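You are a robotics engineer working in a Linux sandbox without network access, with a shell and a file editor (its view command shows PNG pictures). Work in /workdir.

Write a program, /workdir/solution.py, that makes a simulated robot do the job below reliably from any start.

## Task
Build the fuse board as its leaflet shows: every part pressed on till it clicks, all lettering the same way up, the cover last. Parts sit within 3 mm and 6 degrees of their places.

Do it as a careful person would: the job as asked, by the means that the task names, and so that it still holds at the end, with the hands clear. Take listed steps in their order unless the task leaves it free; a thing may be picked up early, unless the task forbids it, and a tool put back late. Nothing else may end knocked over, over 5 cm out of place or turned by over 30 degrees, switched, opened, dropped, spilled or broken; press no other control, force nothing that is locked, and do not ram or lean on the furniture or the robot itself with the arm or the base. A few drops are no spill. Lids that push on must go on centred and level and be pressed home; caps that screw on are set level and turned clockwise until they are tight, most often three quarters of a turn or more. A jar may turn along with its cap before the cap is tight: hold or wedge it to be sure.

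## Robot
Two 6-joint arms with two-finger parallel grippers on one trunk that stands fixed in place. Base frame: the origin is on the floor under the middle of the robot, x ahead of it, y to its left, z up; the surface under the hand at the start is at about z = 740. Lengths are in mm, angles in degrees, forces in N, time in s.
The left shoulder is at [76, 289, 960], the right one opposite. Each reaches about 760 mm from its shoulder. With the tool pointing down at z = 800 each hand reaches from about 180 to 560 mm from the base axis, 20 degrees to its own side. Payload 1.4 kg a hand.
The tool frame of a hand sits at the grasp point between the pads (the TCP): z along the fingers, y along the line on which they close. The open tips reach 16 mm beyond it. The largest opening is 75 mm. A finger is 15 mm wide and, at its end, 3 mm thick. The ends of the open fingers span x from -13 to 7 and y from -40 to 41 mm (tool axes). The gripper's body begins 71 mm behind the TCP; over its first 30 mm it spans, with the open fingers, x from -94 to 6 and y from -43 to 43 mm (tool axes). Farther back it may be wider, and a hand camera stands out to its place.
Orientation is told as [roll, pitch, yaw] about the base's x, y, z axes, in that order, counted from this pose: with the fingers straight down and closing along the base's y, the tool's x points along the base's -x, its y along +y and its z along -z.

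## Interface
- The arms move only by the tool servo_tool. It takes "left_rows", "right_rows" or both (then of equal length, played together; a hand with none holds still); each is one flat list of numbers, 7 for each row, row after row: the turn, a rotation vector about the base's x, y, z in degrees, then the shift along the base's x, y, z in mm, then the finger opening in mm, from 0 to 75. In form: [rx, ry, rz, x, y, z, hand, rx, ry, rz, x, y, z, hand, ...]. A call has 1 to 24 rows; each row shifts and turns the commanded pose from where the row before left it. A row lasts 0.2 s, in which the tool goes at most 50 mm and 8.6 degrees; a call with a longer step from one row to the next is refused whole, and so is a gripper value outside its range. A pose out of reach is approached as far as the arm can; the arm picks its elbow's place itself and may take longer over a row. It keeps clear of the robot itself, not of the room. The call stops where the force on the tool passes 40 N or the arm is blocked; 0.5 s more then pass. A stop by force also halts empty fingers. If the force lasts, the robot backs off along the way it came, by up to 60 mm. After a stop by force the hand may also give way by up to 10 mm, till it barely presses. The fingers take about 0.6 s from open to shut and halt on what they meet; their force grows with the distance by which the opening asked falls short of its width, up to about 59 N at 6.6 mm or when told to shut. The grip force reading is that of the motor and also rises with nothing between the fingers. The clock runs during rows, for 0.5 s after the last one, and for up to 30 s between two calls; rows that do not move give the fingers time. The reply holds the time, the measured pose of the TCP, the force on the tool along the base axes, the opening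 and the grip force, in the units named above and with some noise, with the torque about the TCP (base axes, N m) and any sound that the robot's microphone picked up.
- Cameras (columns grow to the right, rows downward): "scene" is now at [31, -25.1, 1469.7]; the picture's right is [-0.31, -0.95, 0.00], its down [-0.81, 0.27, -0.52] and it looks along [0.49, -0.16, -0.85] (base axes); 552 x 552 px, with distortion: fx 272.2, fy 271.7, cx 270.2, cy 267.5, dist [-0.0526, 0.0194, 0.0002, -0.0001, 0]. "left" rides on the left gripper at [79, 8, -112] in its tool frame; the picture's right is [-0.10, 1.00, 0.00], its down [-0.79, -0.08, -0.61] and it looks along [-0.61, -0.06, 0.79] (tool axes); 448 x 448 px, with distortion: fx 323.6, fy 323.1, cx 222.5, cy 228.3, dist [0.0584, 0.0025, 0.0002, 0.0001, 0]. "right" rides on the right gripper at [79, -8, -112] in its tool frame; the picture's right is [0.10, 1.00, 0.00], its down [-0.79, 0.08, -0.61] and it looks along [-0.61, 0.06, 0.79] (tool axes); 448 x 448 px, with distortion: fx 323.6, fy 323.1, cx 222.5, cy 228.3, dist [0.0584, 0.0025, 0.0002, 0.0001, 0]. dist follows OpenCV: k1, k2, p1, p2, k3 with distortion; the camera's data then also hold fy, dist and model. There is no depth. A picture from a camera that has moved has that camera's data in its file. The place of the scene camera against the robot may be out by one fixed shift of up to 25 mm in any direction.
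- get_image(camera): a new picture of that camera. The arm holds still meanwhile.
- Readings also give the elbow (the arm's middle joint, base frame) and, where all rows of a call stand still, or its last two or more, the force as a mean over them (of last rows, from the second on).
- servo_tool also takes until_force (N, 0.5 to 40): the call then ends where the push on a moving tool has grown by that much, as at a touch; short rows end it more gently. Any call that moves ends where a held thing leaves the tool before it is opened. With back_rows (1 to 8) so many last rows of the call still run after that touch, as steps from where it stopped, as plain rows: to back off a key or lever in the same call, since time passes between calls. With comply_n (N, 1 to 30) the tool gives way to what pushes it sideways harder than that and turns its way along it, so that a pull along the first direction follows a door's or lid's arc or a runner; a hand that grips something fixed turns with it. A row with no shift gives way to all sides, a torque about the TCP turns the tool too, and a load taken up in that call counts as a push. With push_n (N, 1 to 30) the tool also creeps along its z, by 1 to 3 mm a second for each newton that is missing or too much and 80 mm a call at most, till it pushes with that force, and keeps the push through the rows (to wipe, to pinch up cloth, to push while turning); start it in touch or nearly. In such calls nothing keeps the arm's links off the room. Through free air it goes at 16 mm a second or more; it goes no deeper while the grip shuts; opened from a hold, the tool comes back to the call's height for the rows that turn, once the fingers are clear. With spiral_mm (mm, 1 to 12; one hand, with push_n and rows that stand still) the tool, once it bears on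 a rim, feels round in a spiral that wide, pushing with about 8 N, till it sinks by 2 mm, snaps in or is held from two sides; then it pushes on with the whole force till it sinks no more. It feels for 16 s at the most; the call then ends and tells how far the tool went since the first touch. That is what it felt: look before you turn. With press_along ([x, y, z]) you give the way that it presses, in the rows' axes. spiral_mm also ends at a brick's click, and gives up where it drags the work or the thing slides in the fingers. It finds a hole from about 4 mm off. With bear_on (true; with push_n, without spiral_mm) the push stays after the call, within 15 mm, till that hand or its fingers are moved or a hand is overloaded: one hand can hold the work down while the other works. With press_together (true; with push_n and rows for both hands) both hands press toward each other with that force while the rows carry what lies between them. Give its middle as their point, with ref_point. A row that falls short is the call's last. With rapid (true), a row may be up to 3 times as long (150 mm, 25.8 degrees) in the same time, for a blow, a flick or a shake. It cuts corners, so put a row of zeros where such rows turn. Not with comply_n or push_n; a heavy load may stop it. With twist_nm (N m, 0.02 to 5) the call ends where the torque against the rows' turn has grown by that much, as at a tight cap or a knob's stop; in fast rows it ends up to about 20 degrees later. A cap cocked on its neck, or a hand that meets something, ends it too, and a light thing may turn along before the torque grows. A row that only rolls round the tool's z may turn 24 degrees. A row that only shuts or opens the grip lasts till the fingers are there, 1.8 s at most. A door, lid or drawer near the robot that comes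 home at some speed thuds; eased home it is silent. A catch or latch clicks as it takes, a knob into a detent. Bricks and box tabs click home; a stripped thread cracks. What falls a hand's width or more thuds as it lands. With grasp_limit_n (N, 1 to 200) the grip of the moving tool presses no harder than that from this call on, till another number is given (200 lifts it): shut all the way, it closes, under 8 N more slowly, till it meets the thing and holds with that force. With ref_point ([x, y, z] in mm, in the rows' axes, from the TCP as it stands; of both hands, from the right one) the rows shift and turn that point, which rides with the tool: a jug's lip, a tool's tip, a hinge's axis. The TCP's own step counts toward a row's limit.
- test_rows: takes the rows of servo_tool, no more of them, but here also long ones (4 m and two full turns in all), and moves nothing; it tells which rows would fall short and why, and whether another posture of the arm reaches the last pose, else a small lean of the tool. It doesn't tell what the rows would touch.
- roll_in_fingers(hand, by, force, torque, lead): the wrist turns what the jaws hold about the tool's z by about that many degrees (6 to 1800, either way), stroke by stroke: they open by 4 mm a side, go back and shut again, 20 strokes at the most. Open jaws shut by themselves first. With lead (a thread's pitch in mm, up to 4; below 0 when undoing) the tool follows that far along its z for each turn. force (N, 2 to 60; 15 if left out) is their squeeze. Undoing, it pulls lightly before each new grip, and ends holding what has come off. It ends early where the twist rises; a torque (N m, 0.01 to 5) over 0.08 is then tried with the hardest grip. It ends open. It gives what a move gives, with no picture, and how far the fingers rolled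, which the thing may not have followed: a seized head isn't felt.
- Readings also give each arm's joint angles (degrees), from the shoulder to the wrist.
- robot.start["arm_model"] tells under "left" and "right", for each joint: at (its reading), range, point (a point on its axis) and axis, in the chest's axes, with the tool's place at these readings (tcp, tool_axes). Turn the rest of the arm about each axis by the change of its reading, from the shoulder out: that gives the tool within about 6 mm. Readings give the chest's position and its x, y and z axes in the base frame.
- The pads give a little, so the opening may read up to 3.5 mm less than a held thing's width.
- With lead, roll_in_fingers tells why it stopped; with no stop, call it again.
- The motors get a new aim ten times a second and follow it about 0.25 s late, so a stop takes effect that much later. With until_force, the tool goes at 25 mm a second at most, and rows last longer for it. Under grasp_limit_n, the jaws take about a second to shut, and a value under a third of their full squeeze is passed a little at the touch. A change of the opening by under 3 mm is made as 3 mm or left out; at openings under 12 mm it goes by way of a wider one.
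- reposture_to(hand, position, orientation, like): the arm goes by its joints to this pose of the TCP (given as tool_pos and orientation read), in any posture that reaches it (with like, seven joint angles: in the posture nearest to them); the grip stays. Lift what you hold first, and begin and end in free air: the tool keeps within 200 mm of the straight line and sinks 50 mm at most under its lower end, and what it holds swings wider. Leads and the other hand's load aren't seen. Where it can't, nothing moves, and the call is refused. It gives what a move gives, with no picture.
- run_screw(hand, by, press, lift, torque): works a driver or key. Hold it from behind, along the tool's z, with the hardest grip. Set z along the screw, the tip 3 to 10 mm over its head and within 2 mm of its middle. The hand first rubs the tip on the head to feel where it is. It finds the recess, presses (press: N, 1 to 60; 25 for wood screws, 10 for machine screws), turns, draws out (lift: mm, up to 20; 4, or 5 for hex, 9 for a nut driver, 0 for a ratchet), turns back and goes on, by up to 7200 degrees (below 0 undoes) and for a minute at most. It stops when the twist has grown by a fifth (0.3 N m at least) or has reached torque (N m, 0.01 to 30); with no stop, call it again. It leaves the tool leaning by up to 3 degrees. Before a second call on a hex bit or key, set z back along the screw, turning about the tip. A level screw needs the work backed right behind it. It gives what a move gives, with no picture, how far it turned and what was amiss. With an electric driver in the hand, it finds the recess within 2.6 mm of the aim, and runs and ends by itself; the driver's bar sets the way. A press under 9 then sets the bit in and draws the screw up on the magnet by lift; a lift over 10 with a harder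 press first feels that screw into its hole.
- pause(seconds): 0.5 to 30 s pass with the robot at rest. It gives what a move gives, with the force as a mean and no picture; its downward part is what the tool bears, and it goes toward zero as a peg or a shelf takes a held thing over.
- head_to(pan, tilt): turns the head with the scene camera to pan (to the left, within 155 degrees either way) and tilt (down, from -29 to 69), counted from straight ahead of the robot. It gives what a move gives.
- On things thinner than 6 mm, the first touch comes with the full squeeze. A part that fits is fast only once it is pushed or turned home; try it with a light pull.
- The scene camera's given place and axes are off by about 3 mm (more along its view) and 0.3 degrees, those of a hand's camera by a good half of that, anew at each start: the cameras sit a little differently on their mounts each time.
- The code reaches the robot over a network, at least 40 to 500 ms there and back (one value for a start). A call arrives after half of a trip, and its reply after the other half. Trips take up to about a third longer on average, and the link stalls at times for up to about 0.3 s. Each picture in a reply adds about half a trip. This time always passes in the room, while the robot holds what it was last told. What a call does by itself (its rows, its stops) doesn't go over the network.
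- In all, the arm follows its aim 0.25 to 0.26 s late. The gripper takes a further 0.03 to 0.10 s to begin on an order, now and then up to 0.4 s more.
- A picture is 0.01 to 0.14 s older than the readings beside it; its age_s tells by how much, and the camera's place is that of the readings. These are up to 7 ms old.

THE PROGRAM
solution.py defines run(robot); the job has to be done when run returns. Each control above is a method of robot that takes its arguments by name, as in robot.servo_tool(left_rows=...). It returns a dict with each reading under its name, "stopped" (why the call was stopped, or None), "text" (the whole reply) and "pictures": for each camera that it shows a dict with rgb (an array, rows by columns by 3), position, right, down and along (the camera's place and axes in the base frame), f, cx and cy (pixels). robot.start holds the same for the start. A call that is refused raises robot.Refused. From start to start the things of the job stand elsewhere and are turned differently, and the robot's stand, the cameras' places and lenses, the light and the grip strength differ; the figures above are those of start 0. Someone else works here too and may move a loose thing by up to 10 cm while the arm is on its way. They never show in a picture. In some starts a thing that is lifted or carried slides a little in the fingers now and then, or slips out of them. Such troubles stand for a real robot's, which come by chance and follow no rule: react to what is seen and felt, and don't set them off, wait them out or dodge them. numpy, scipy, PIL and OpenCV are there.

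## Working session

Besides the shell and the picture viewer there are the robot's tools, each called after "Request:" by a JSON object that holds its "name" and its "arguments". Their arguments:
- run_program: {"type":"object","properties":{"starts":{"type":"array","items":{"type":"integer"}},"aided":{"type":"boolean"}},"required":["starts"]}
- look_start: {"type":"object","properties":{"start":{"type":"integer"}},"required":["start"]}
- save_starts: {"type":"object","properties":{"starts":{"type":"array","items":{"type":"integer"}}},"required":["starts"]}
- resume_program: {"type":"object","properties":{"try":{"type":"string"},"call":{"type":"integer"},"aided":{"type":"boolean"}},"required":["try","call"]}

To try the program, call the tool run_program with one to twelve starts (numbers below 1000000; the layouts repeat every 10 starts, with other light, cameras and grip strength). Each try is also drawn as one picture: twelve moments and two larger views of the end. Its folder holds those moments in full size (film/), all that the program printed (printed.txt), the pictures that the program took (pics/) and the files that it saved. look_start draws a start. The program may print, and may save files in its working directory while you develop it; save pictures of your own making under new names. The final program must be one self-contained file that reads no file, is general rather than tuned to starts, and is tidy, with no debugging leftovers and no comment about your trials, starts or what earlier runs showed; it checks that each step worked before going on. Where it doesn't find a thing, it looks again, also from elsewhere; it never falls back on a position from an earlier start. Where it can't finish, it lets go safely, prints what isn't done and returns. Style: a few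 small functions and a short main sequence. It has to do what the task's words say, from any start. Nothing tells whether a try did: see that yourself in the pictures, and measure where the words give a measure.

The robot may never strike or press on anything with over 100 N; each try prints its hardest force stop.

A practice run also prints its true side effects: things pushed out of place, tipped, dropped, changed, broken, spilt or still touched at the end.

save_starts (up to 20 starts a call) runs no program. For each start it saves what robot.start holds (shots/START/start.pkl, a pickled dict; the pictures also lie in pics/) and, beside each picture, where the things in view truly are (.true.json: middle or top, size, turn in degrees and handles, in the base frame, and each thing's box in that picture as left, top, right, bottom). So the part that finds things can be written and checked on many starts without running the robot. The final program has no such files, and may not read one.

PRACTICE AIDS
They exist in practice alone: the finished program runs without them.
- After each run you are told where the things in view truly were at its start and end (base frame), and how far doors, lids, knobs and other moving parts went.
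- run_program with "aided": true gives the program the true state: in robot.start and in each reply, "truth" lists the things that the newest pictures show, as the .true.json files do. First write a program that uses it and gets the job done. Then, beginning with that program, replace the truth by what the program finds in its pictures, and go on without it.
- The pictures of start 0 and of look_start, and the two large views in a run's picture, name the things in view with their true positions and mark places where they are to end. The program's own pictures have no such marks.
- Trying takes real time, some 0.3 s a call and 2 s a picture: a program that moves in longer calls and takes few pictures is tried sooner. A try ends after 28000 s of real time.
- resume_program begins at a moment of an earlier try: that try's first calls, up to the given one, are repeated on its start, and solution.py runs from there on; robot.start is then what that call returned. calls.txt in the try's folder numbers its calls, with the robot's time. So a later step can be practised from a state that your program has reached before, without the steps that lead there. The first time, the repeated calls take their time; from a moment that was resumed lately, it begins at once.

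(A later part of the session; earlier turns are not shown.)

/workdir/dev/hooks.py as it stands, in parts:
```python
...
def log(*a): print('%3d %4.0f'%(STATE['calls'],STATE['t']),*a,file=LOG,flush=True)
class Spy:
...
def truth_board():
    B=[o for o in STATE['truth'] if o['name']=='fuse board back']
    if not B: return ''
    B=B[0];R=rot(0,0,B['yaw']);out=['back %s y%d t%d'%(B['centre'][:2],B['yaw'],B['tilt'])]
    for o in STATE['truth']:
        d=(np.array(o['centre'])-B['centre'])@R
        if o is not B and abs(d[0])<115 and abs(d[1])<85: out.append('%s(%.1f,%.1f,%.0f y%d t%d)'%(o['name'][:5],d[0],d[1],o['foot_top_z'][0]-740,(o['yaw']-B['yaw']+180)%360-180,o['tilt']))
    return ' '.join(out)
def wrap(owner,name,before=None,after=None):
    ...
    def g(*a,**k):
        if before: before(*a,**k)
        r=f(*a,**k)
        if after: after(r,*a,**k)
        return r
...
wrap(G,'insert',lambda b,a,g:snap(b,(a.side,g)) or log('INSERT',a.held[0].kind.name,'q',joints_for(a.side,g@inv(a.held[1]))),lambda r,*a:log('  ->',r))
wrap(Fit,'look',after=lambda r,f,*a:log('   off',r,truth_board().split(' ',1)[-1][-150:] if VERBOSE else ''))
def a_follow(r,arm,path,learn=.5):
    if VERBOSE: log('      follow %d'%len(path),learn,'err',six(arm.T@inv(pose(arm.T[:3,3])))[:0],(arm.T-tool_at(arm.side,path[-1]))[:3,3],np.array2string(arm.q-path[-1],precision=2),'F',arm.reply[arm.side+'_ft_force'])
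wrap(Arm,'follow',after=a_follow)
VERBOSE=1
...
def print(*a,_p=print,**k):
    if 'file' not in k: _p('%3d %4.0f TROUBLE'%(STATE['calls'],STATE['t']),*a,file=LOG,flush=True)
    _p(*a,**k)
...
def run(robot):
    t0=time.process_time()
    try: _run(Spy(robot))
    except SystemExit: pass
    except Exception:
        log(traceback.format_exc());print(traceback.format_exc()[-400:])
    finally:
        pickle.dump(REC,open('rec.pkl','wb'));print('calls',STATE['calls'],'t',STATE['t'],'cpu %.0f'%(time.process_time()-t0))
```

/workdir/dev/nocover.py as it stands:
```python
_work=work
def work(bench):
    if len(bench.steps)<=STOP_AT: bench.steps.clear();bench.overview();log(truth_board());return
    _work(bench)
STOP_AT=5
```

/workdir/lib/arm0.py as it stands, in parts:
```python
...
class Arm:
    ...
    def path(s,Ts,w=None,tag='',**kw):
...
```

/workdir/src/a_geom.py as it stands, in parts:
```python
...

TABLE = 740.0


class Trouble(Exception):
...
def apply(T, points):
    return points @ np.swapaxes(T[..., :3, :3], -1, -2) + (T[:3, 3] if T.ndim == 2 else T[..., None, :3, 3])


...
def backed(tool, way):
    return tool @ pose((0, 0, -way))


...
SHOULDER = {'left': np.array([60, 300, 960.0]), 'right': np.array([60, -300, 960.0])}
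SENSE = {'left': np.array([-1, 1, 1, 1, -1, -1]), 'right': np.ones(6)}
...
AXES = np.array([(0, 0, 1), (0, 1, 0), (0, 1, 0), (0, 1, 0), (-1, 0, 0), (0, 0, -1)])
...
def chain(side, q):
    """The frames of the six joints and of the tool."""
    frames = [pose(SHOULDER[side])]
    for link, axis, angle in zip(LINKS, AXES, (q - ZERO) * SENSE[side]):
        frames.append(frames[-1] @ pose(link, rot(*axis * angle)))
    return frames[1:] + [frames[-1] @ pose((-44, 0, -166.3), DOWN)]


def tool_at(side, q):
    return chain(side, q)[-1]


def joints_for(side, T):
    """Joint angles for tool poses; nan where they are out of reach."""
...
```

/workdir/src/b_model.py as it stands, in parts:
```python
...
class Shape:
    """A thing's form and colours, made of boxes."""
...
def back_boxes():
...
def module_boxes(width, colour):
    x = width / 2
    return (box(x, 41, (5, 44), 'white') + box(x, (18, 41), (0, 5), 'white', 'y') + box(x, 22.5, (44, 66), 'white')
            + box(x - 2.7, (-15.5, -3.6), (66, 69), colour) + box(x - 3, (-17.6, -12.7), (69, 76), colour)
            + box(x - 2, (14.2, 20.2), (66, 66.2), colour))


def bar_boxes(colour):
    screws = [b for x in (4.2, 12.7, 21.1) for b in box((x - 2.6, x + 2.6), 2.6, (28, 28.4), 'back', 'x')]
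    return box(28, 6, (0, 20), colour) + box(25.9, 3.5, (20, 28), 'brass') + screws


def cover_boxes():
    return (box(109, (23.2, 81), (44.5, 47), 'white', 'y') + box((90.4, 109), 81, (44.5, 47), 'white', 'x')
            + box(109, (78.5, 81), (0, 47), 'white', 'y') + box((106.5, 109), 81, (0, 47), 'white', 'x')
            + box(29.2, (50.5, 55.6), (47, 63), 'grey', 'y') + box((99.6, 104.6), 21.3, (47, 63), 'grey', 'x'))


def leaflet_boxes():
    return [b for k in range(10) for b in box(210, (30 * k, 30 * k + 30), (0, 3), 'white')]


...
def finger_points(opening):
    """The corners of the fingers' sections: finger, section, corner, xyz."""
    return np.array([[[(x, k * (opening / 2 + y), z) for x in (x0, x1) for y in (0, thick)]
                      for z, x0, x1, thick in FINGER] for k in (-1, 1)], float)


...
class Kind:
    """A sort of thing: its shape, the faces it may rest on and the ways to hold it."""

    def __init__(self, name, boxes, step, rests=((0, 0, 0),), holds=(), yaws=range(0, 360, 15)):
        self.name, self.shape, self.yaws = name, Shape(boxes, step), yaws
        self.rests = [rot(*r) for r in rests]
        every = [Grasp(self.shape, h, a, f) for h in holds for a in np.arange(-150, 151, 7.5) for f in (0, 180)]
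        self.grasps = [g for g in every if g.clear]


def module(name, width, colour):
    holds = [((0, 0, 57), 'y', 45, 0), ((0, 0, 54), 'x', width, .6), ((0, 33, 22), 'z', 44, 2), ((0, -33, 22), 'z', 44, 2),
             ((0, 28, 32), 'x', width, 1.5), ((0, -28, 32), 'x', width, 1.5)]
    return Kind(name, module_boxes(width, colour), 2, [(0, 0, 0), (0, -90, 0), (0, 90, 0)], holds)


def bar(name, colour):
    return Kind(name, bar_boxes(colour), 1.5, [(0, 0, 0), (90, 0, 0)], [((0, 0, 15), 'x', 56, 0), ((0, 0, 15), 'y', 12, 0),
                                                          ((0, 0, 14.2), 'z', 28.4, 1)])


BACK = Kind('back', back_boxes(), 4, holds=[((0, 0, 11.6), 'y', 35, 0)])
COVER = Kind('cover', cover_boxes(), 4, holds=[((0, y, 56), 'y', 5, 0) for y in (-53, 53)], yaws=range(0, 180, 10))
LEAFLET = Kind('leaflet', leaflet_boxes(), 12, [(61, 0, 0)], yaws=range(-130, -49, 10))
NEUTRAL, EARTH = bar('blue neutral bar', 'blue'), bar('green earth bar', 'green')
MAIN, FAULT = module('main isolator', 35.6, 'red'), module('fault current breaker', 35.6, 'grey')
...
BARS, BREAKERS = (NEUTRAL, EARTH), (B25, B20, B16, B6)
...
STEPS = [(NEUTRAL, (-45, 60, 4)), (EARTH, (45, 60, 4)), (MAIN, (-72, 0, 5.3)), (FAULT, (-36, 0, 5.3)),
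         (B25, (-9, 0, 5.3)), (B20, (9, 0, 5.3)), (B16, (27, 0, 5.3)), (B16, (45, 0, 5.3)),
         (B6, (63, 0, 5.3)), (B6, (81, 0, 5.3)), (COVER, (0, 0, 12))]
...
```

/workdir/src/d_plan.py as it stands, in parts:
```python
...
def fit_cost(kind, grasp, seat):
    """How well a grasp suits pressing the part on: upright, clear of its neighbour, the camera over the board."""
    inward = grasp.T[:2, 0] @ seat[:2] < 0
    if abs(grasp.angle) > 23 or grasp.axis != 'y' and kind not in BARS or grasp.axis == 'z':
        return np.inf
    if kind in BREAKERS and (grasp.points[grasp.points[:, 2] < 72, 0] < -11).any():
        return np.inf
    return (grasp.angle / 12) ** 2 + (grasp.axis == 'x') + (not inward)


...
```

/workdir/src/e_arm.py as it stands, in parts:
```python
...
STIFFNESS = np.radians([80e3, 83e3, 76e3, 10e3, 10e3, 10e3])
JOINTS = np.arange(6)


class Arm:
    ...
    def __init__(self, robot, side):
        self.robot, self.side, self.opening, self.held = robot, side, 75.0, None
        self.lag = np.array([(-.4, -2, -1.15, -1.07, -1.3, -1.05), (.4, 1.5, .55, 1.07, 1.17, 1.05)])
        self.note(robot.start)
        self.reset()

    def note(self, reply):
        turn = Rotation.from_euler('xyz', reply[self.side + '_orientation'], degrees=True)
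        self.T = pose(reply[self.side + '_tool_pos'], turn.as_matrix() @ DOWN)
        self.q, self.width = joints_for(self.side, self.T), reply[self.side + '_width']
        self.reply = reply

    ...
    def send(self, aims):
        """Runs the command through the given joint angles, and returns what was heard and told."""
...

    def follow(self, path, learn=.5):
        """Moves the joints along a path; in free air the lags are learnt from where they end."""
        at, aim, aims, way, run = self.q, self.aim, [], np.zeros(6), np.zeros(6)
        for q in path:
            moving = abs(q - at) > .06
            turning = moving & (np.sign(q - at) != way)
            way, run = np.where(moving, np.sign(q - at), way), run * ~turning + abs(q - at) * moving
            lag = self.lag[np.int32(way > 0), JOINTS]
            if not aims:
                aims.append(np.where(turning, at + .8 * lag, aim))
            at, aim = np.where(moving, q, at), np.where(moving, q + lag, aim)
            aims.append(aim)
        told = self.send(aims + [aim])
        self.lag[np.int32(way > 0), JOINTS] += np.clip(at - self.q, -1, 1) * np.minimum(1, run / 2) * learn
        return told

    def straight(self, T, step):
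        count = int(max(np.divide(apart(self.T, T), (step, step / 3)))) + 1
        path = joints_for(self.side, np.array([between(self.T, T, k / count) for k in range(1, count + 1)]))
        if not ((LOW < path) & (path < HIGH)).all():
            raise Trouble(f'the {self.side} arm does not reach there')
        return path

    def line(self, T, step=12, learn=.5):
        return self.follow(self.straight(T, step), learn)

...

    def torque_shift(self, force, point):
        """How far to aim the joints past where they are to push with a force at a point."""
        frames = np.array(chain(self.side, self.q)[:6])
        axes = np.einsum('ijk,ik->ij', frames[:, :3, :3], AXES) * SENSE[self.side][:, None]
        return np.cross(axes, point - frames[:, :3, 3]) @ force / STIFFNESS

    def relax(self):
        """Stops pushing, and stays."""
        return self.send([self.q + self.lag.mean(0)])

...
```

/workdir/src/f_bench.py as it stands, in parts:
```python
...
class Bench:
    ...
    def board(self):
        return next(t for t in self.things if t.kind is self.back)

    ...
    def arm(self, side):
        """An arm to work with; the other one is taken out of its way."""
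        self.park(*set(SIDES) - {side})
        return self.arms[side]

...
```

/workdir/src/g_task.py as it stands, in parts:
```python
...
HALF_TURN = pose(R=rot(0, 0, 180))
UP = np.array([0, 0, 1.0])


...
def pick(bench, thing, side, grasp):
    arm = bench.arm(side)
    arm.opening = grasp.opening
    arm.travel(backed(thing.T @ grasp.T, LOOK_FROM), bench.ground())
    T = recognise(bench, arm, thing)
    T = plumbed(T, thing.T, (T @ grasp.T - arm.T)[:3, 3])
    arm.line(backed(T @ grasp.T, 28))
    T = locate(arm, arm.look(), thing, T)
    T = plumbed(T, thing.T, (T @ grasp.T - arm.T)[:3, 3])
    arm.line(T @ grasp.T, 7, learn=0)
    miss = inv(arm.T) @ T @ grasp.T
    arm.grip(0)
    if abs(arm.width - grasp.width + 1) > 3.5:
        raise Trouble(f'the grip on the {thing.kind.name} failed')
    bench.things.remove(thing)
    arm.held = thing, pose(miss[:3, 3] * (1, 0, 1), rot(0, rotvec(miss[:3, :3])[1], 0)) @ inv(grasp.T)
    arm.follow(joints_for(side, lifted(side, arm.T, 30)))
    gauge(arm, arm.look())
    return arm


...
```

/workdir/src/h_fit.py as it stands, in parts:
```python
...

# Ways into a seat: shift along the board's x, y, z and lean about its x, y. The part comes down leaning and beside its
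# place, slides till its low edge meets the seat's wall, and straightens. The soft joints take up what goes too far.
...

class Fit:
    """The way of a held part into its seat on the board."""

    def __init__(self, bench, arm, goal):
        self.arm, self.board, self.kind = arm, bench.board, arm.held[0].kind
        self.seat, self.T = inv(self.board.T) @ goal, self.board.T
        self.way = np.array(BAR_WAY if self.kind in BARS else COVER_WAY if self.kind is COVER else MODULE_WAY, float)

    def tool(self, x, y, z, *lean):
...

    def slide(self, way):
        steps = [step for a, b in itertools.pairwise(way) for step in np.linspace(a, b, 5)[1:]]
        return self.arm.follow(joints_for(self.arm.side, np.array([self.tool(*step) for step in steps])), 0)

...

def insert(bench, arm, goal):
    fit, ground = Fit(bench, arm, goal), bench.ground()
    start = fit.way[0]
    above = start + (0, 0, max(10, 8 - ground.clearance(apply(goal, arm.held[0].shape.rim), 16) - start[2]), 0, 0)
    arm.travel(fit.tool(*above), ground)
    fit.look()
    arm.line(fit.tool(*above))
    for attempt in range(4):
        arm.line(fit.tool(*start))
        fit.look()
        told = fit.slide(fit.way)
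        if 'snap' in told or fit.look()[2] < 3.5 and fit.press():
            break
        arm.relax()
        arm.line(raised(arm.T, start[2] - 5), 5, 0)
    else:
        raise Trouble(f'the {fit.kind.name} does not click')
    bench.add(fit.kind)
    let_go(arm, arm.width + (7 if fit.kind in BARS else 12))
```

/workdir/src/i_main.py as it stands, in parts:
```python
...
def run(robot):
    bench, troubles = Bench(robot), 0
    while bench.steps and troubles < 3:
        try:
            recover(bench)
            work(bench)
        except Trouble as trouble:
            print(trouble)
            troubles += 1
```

View /workdir/m.png

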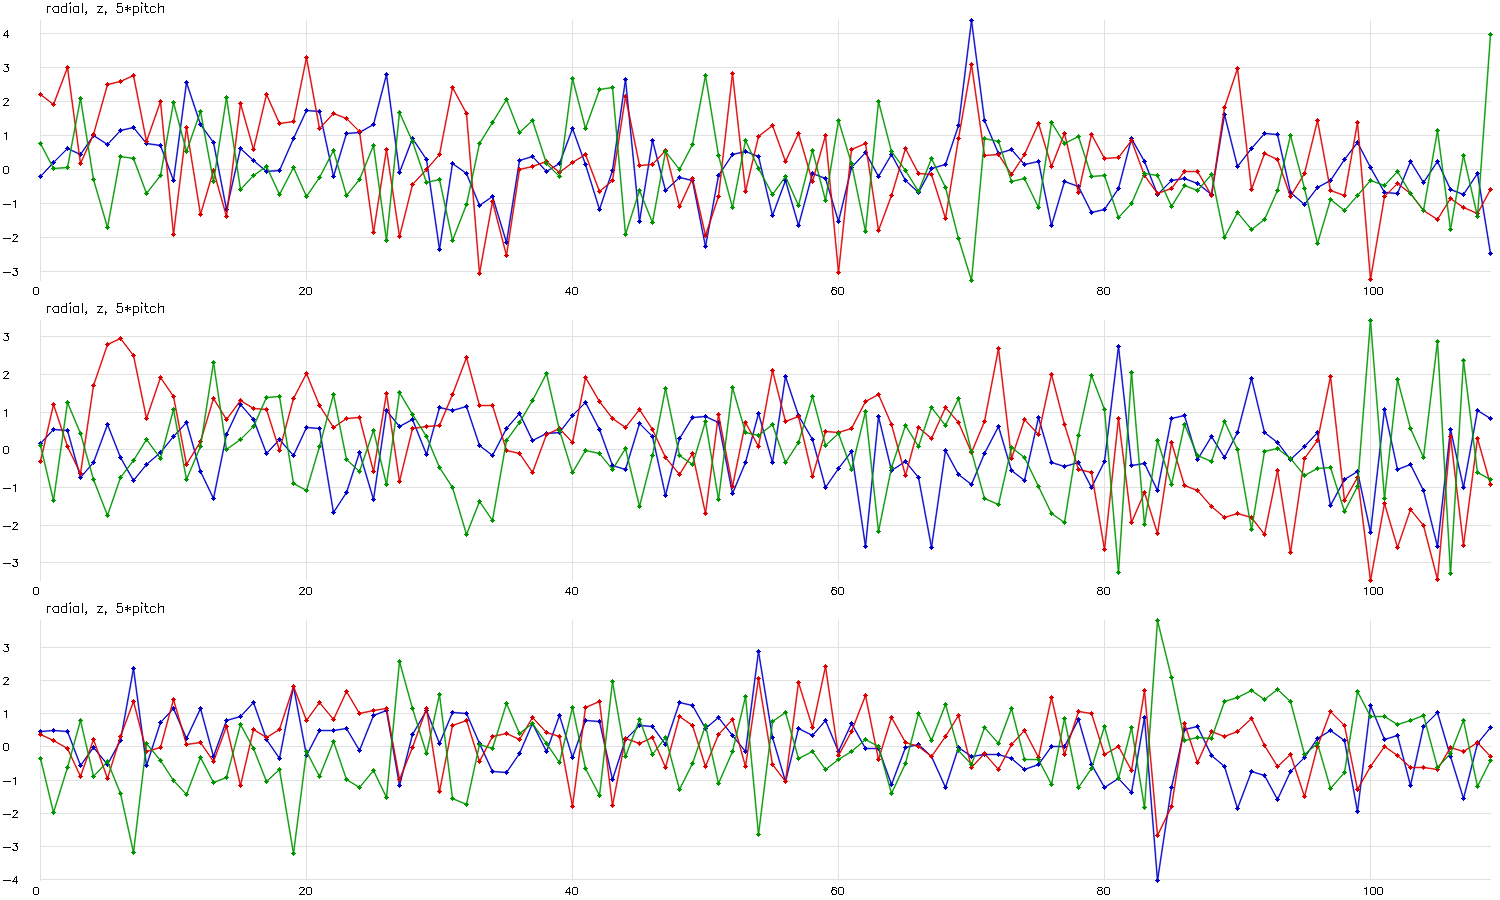

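```bash
cd /workdir; python3 - <<'E'
def sub(f,a,b):
    s=open(f).read();assert a in s,(f,a);open(f,'w').write(s.replace(a,b))
s=open('src/e_arm.py').read()
s=s.replace("JOINTS = np.arange(6)\n","FRICTION, FRICTION_BY_REACH = np.array([.38, .25, 1.1, 1.03, 1.13, .84]), np.array([0, .0036, 0, 0, 0, 0])\n")
a=s.index("        self.lag = np.array(");b=s.index("        self.note(robot.start)")
s=s[:a]+"        self.bias, self.friction, self.moves = np.array([0, -.3, 0, -.1, 0, 0]), FRICTION, 0\n"+s[b:]
a=s.index("    def follow(");b=s.index("    def straight(")
s=s[:a]+'''    def torque_shift(self, q, force, point):
        """How far to aim the joints past their angles to push with a force at a point."""
        frames = np.array(chain(self.side, q)[:6])
        axes = np.einsum('ijk,ik->ij', frames[:, :3, :3], AXES) * SENSE[self.side][:, None]
        return np.cross(axes, point - frames[:, :3, 3]) @ force / STIFFNESS

    def lag(self, q, way):
        """How far the joints trail their aims when they turn the given ways."""
        tool = tool_at(self.side, q)
        reach = norm((backed(tool, 100)[:3, 3] - SHOULDER[self.side])[:2])
        lag = self.bias + way * (self.friction + reach * FRICTION_BY_REACH)
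        if self.held:
            thing, T = self.held
            lag += self.torque_shift(q, thing.kind.weight * UP, apply(tool @ T, thing.shape.mid))
        return lag

    def follow(self, path, free=True):
        """Moves the joints along a path; in free air the lags are learnt from where they end."""
        at, aim, aims, way, run = self.q, self.aim, [], np.zeros(6), np.zeros(6)
        for q in path:
            moving = abs(q - at) > .06
            turning = moving & (np.sign(q - at) != way)
            way, run = np.where(moving, np.sign(q - at), way), run * ~turning + abs(q - at) * moving
            if not aims:
                aims.append(np.where(turning, at + self.lag(at, .8 * way), aim))
            at, aim = np.where(moving, q, at), np.where(moving, q + self.lag(q, way), aim)
            aims.append(aim)
        told = self.send(aims + [aim])
        if free:
            self.moves += 1
            miss = np.clip(at - self.q, -1, 1) * np.minimum(1, run) * max(.15, 1 / (self.moves + 2))
            self.bias, self.friction = self.bias + miss, self.friction + miss * way / 3
        return told

'''+s[b:]
s=s.replace('''    def line(self, T, step=12, learn=.5):
        return self.follow(self.straight(T, step), learn)''','''    def line(self, T, step=10, free=True):
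        return self.follow(self.straight(T, step), free)''')
a=s.index("    def torque_shift(self, force, point)");b=s.index("    def relax(")
s=s[:a]+s[b:]
s=s.replace("self.q + self.lag.mean(0)","self.q + self.lag(self.q, 0)")
open('src/e_arm.py','w').write(s)
sub('src/g_task.py',"UP = np.array([0, 0, 1.0])\n","")
sub('src/a_geom.py',"TABLE = 740.0\n","TABLE = 740.0\nUP = np.array([0, 0, 1.0])\n")
s=open('src/g_task.py').read().replace('learn=0','free=False').replace("arm.line(T @ grasp.T, 7,","arm.line(T @ grasp.T, 5,");open('src/g_task.py','w').write(s)
s=open('src/b_model.py').read()
s=s.replace('''    """A sort of thing: its shape, the faces it may rest on and the ways to hold it."""

    def __init__(self, name, boxes, step, rests=((0, 0, 0),), holds=(), yaws=range(0, 360, 15)):
        self.name, self.shape, self.yaws = name, Shape(boxes, step), yaws''','''    """A sort of thing: its shape, its weight, the faces it may rest on and the ways to hold it."""

    def __init__(self, name, boxes, step, weight=0, rests=((0, 0, 0),), holds=(), yaws=range(0, 360, 15)):
        self.name, self.shape, self.weight, self.yaws = name, Shape(boxes, step), weight, yaws''')
s=s.replace('''    holds = [((0, 0, 57), 'y', 45, 0), ((0, 0, 54)''','''    holds = [((width / 9, 0, 57), 'y', 45, 0), ((5, 0, 60), 'y', 45, 1), ((0, 0, 54)''')
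s=s.replace("module_boxes(width, colour), 2, [","module_boxes(width, colour), 2, width / 18, [")
s=s.replace('''    return Kind(name, bar_boxes(colour), 1.5, [(0, 0, 0), (90, 0, 0)], [((0, 0, 15), 'x', 56, 0), ((0, 0, 15), 'y', 12, 0),
                                                          ((0, 0, 14.2), 'z', 28.4, 1)])''','''    holds = [((0, 0, 15), 'x', 56, 0), ((0, 0, 15), 'y', 12, 0), ((0, 0, 14.2), 'z', 28.4, 1)]
    return Kind(name, bar_boxes(colour), 1.5, .5, [(0, 0, 0), (90, 0, 0)], holds)''')
s=s.replace("back_boxes(), 4, holds","back_boxes(), 4, 2.5, holds").replace("cover_boxes(), 4, holds","cover_boxes(), 4, 1.5, holds").replace("leaflet_boxes(), 12, [(61","leaflet_boxes(), 12, rests=[(61")
open('src/b_model.py','w').write(s)
sub('src/d_plan.py','''    if kind in BREAKERS and (grasp.points[grasp.points[:, 2] < 72, 0] < -11).any():
        return np.inf
''','''    if kind in (FAULT, *BREAKERS):
        fingers = apply(grasp.T, finger_points(45))
        edges = np.linspace(fingers[:, :-1], fingers[:, 1:], 8)
        if edges[edges[..., 2] < 67, 0].min() < kind.shape.bounds[0, 0] + 3:
            return np.inf
''')
s=open('src/h_fit.py').read()
a=s.index("# Ways into");b=s.index("class Fit")
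s=s[:a]+'''# Ways into a seat: shift along the board's x, y, z; lean about its x, y; push along its x, y, z. The part comes down
# leaning and beside its place, slides till its low edge meets the seat's wall, and straightens.
BAR_WAY = [(-2.5, 2.5, 13, 12, 3, 0, 0, 0), (-2.5, 2.5, 6, 12, 3, 0, 0, 0), (.6, -.3, 5, 12, 3, .6, -.6, -.5),
           (.5, -.4, 1.5, 3, 0, .4, -.4, -2), (0, 0, 1.5, 0, 0, 0, 0, -4)]
HOOK = [(0, .5, 3.5, 5, 1, -.7, 1, -.4), (0, .3, 1.5, 0, .5, -.7, .8, -2), (0, 0, 1.5, 0, 0, -.7, 0, -5)]
MAIN_WAY = [(3, -2.5, 24, 5, 0, 0, 0, 0), (3, -2.5, 10, 5, 1, 0, 0, 0), (0, -2.5, 4.5, 5, 1, 0, 0, 0), *HOOK]
MODULE_WAY = [(6, 0, 24, 0, 1.5, 0, 0, 0), (0, 0, 23, 0, 1.5, -.5, 0, 0), (0, -2.5, 10, 5, 1.5, -.5, 0, 0),
              (0, -2.5, 4.5, 5, 1, -.5, 0, 0), *HOOK]
COVER_WAY = [(0, 0, 25, 0, 0, 0, 0, 0), (0, 0, 0, 0, 0, 0, 0, -3)]
WAYS = {NEUTRAL: BAR_WAY, EARTH: BAR_WAY, MAIN: MAIN_WAY, COVER: COVER_WAY}


'''+s[b:]
s=s.replace("np.array(BAR_WAY if self.kind in BARS else COVER_WAY if self.kind is COVER else MODULE_WAY, float)","np.array(WAYS.get(self.kind, MODULE_WAY), float)")
a=s.index("    def slide(");b=s.index("def insert")
s=s[:a]+'''    def pushing(self, q, force):
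        return q + self.arm.torque_shift(q, self.board.T[:3, :3] @ force, (self.T @ self.seat)[:3, 3])

    def slide(self, way):
        steps = [step for a, b in itertools.pairwise(way) for step in np.linspace(a, b, 5)[1:]]
        return self.arm.follow([self.pushing(joints_for(self.arm.side, self.tool(*s[:5])), s[5:]) for s in steps], False)

    def press(self):
        """Pushes harder and harder; tells whether the part clicked."""
        q = self.arm.q
        return any('snap' in self.arm.follow([self.pushing(q, (*self.way[-1, 5:7], -force))], False) for force in range(9, 36, 3))


'''+s[b:]
s=s.replace("start = fit.way[0]","start = fit.way[0, :5]").replace("start[2] - 5), 5, 0)","start[2] - 5), 5, False)")
open('src/h_fit.py','w').write(s)
s=open('dev/hooks.py').read()
a=s.index("def a_follow");b=s.index("wrap(Arm,'follow'")
s=s[:a]+'''def a_follow(r,arm,path,free=True):
    if VERBOSE: log('      follow %d'%len(path),int(free),arm.side[0],arm.held[0].kind.name[:5] if arm.held else '-','err',(arm.T-tool_at(arm.side,path[-1]))[:3,3],np.array2string(arm.q-path[-1],precision=2),'F',arm.reply[arm.side+'_ft_force'])
    if free: FOL.append((arm.side,arm.held[0].kind.name if arm.held else '',arm.q,path[-1],arm.bias,arm.friction))
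FOL=[]
'''+s[b:]
s=s.replace("pickle.dump(REC,open('rec.pkl','wb'));","pickle.dump(REC,open('rec.pkl','wb'));pickle.dump(FOL,open('fol.pkl','wb'));")
s=s.replace("truth_board().split(' ',1)[-1][-150:] if VERBOSE else ''","truth_board().split(' ',1)[-1][:22],truth_board()[-30:]")
open('dev/hooks.py','w').write(s)
E
sed -i 's/^STOP_AT=.*/STOP_AT=1/' dev/nocover.py; sed -i 's/troubles < 3/troubles < 4/' src/i_main.py; cat tplan.py; cd src; python3 - <<'E'
from d_plan import *
for k,seat in STEPS[2:5]:
    print(k.name,[(g.angle,round(g.T[0,0],1),round(g.T[0,3],1),round(fit_cost(k,g,np.array(seat))+g.cost,1)) for g in k.grasps if fit_cost(k,g,np.array(seat))<99])
E
```

```text
import sys;sys.path[:0]=['/workdir/src','/workdir/dev']
import time
from i_main import *
from show import gathered,view_of,true_things,yaw_of,pickle
shifts=pickle.load(open('/workdir/dev/shifts.pkl','rb'))
def bench_of(s):
    e=gathered(s)[0];b=Bench.__new__(Bench);b.things=true_things(e['truth']);b.back=BACK
    v=view_of(e);v.T[:3,3]+=shifts[s];P=Paint(v)
    if not any(t.kind is LEAFLET for t in b.things): b.things.append(Thing(LEAFLET,find(P,LEAFLET)[1]))
    b.track(P);b.chart(P);return b
def check(b,m):
    g=m.grasp;U=backed(m.thing.T@g.T,75);n=''
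    try:
        route(m.side,PARK[m.side],U,hand_points(g.opening),b.ground())
        if not m.final: route(m.side,lifted(m.side,m.thing.T@g.T,30)[-1],raised(m.goal@g.T,25),np.vstack([hand_points(0),apply(inv(g.T),m.thing.shape.rim)]),b.ground(m.thing))
    except Trouble as e: n=' NOROUTE'
    return n
if __name__=='__main__':
  for s in map(int,sys.argv[1:]):
    b=bench_of(20+s);board=b.board
    m=plan_back(board,b.ground(board))
    print('== layout',s,len(b.things),'unhandy %.1f'%unhandy(board.T),(m.goal[:2,3].round(),round(yaw_of(m.goal)),'%.1f'%unhandy(m.goal),check(b,m)) if m else '')
    if m: board.T=m.goal
    for kind,seat in STEPS:
        line='';t0=time.time()
        for n in range(6):
            try: m=next_move(b,kind,seat)
            except Trouble as e: line+=' NONE';break
            g=m.grasp;t=m.thing;lean=lambda T:np.degrees(np.arccos(-(T@g.T)[2,2].clip(-1,1)))
            if n==0:line='%s %.1f:'%(t.spot.round(),m.cost)
            line+=' [%s%s %s%+.0f %.0f/%.0f%s%s]'%('' if t.kind is kind else t.kind.name[:5]+' ',m.side[0],g.axis,g.angle,lean(t.T),lean(m.goal),'' if m.final else ' to %d,%d'%tuple(m.goal[:2,3]),check(b,m))
            t.T=m.goal
            if m.final:break
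        b.things.remove(t if t.kind is kind and t in b.things else [t for t in b.things if t.kind is kind][0]);board.shape=Shape(board.shape.boxes+shifted(kind.shape.boxes,seat),30)
        if n>1 or 'NO' in line or kind is COVER and n: print('  %-8s'%kind.name[:8],line,'%.1fs'%(time.time()-t0))
main isolator [(np.float64(-22.5), np.float64(-0.9), np.float64(-0.3), np.float64(4.5)), (np.float64(-22.5), np.float64(0.9), np.float64(-0.3), np.float64(3.5)), (np.float64(-15.0), np.float64(-1.0), np.float64(1.1), np.float64(2.6)), (np.float64(-15.0), np.float64(1.0), np.float64(1.1), np.float64(1.6)), (np.float64(-7.5), np.float64(-1.0), np.float64(2.5), np.float64(1.4)), (np.float64(-7.5), np.float64(1.0), np.float64(2.5), np.float64(0.4)), (np.float64(0.0), np.float64(-1.0), np.float64(4.0), np.float64(1.0)), (np.float64(0.0), np.float64(1.0), np.float64(4.0), np.float64(0.0)), (np.float64(7.5), np.float64(-1.0), np.float64(5.4), np.float64(1.4)), (np.float64(7.5), np.float64(1.0), np.float64(5.4), np.float64(0.4)), (np.float64(15.0), np.float64(-1.0), np.float64(6.8), np.float64(2.6)), (np.float64(15.0), np.float64(1.0), np.float64(6.8), np.float64(1.6)), (np.float64(22.5), np.float64(-0.9), np.float64(8.2), np.float64(4.5)), (np.float64(22.5), np.float64(0.9), np.float64(8.2), np.float64(3.5)), (np.float64(-22.5), np.float64(-0.9), np.float64(0.8), np.float64(5.5)), (np.float64(-22.5), np.float64(0.9), np.float64(0.8), np.float64(4.5)), (np.float64(-15.0), np.float64(-1.0), np.float64(2.2), np.float64(3.6)), (np.float64(-15.0), np.float64(1.0), np.float64(2.2), np.float64(2.6)), (np.float64(-7.5), np.float64(-1.0), np.float64(3.6), np.float64(2.4)), (np.float64(-7.5), np.float64(1.0), np.float64(3.6), np.float64(1.4)), (np.float64(0.0), np.float64(-1.0), np.float64(5.0),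 np.float64(2.0)), (np.float64(0.0), np.float64(1.0), np.float64(5.0), np.float64(1.0)), (np.float64(7.5), np.float64(-1.0), np.float64(6.4), np.float64(2.4)), (np.float64(7.5), np.float64(1.0), np.float64(6.4), np.float64(1.4)), (np.float64(15.0), np.float64(-1.0), np.float64(7.8), np.float64(3.6)), (np.float64(15.0), np.float64(1.0), np.float64(7.8), np.float64(2.6)), (np.float64(22.5), np.float64(-0.9), np.float64(9.2), np.float64(5.5)), (np.float64(22.5), np.float64(0.9), np.float64(9.2), np.float64(4.5))]
fault current breaker [(np.float64(-22.5), np.float64(-0.9), np.float64(-0.3), np.float64(4.5)), (np.float64(-15.0), np.float64(-1.0), np.float64(1.1), np.float64(2.6)), (np.float64(-7.5), np.float64(-1.0), np.float64(2.5), np.float64(1.4)), (np.float64(0.0), np.float64(-1.0), np.float64(4.0), np.float64(1.0)), (np.float64(0.0), np.float64(1.0), np.float64(4.0), np.float64(0.0)), (np.float64(7.5), np.float64(-1.0), np.float64(5.4), np.float64(1.4)), (np.float64(7.5), np.float64(1.0), np.float64(5.4), np.float64(0.4)), (np.float64(15.0), np.float64(-1.0), np.float64(6.8), np.float64(2.6)), (np.float64(15.0), np.float64(1.0), np.float64(6.8), np.float64(1.6)), (np.float64(22.5), np.float64(-0.9), np.float64(8.2), np.float64(4.5)), (np.float64(22.5), np.float64(0.9), np.float64(8.2), np.float64(3.5)), (np.float64(-22.5), np.float64(-0.9), np.float64(0.8), np.float64(5.5)), (np.float64(-15.0), np.float64(-1.0), np.float64(2.2), np.float64(3.6)), (np.float64(-7.5), np.float64(-1.0), np.float64(3.6), np.float64(2.4)), (np.float64(-7.5), np.float64(1.0), np.float64(3.6), np.float64(1.4)), (np.float64(0.0), np.float64(-1.0), np.float64(5.0), np.float64(2.0)), (np.float64(0.0), np.float64(1.0), np.float64(5.0), np.float64(1.0)), (np.float64(7.5), np.float64(-1.0), np.float64(6.4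), np.float64(2.4)), (np.float64(7.5), np.float64(1.0), np.float64(6.4), np.float64(1.4)), (np.float64(15.0), np.float64(-1.0), np.float64(7.8), np.float64(3.6)), (np.float64(15.0), np.float64(1.0), np.float64(7.8), np.float64(2.6)), (np.float64(22.5), np.float64(-0.9), np.float64(9.2), np.float64(5.5)), (np.float64(22.5), np.float64(0.9), np.float64(9.2), np.float64(4.5))]Traceback (most recent call last):
  File "<stdin>", line 3, in <module>
  File "/workdir/src/d_plan.py", line 114, in fit_cost
    if edges[edges[..., 2] < 67, 0].min() < kind.shape.bounds[0, 0] + 3:
       ~~~~~~~~~~~~~~~~~~~~~~~~~~~~~~~~^^
    return umr_minimum(a, axis, None, out, keepdims, initial, where)
ValueError: zero-size array to reduction operation minimum which has no identity
```

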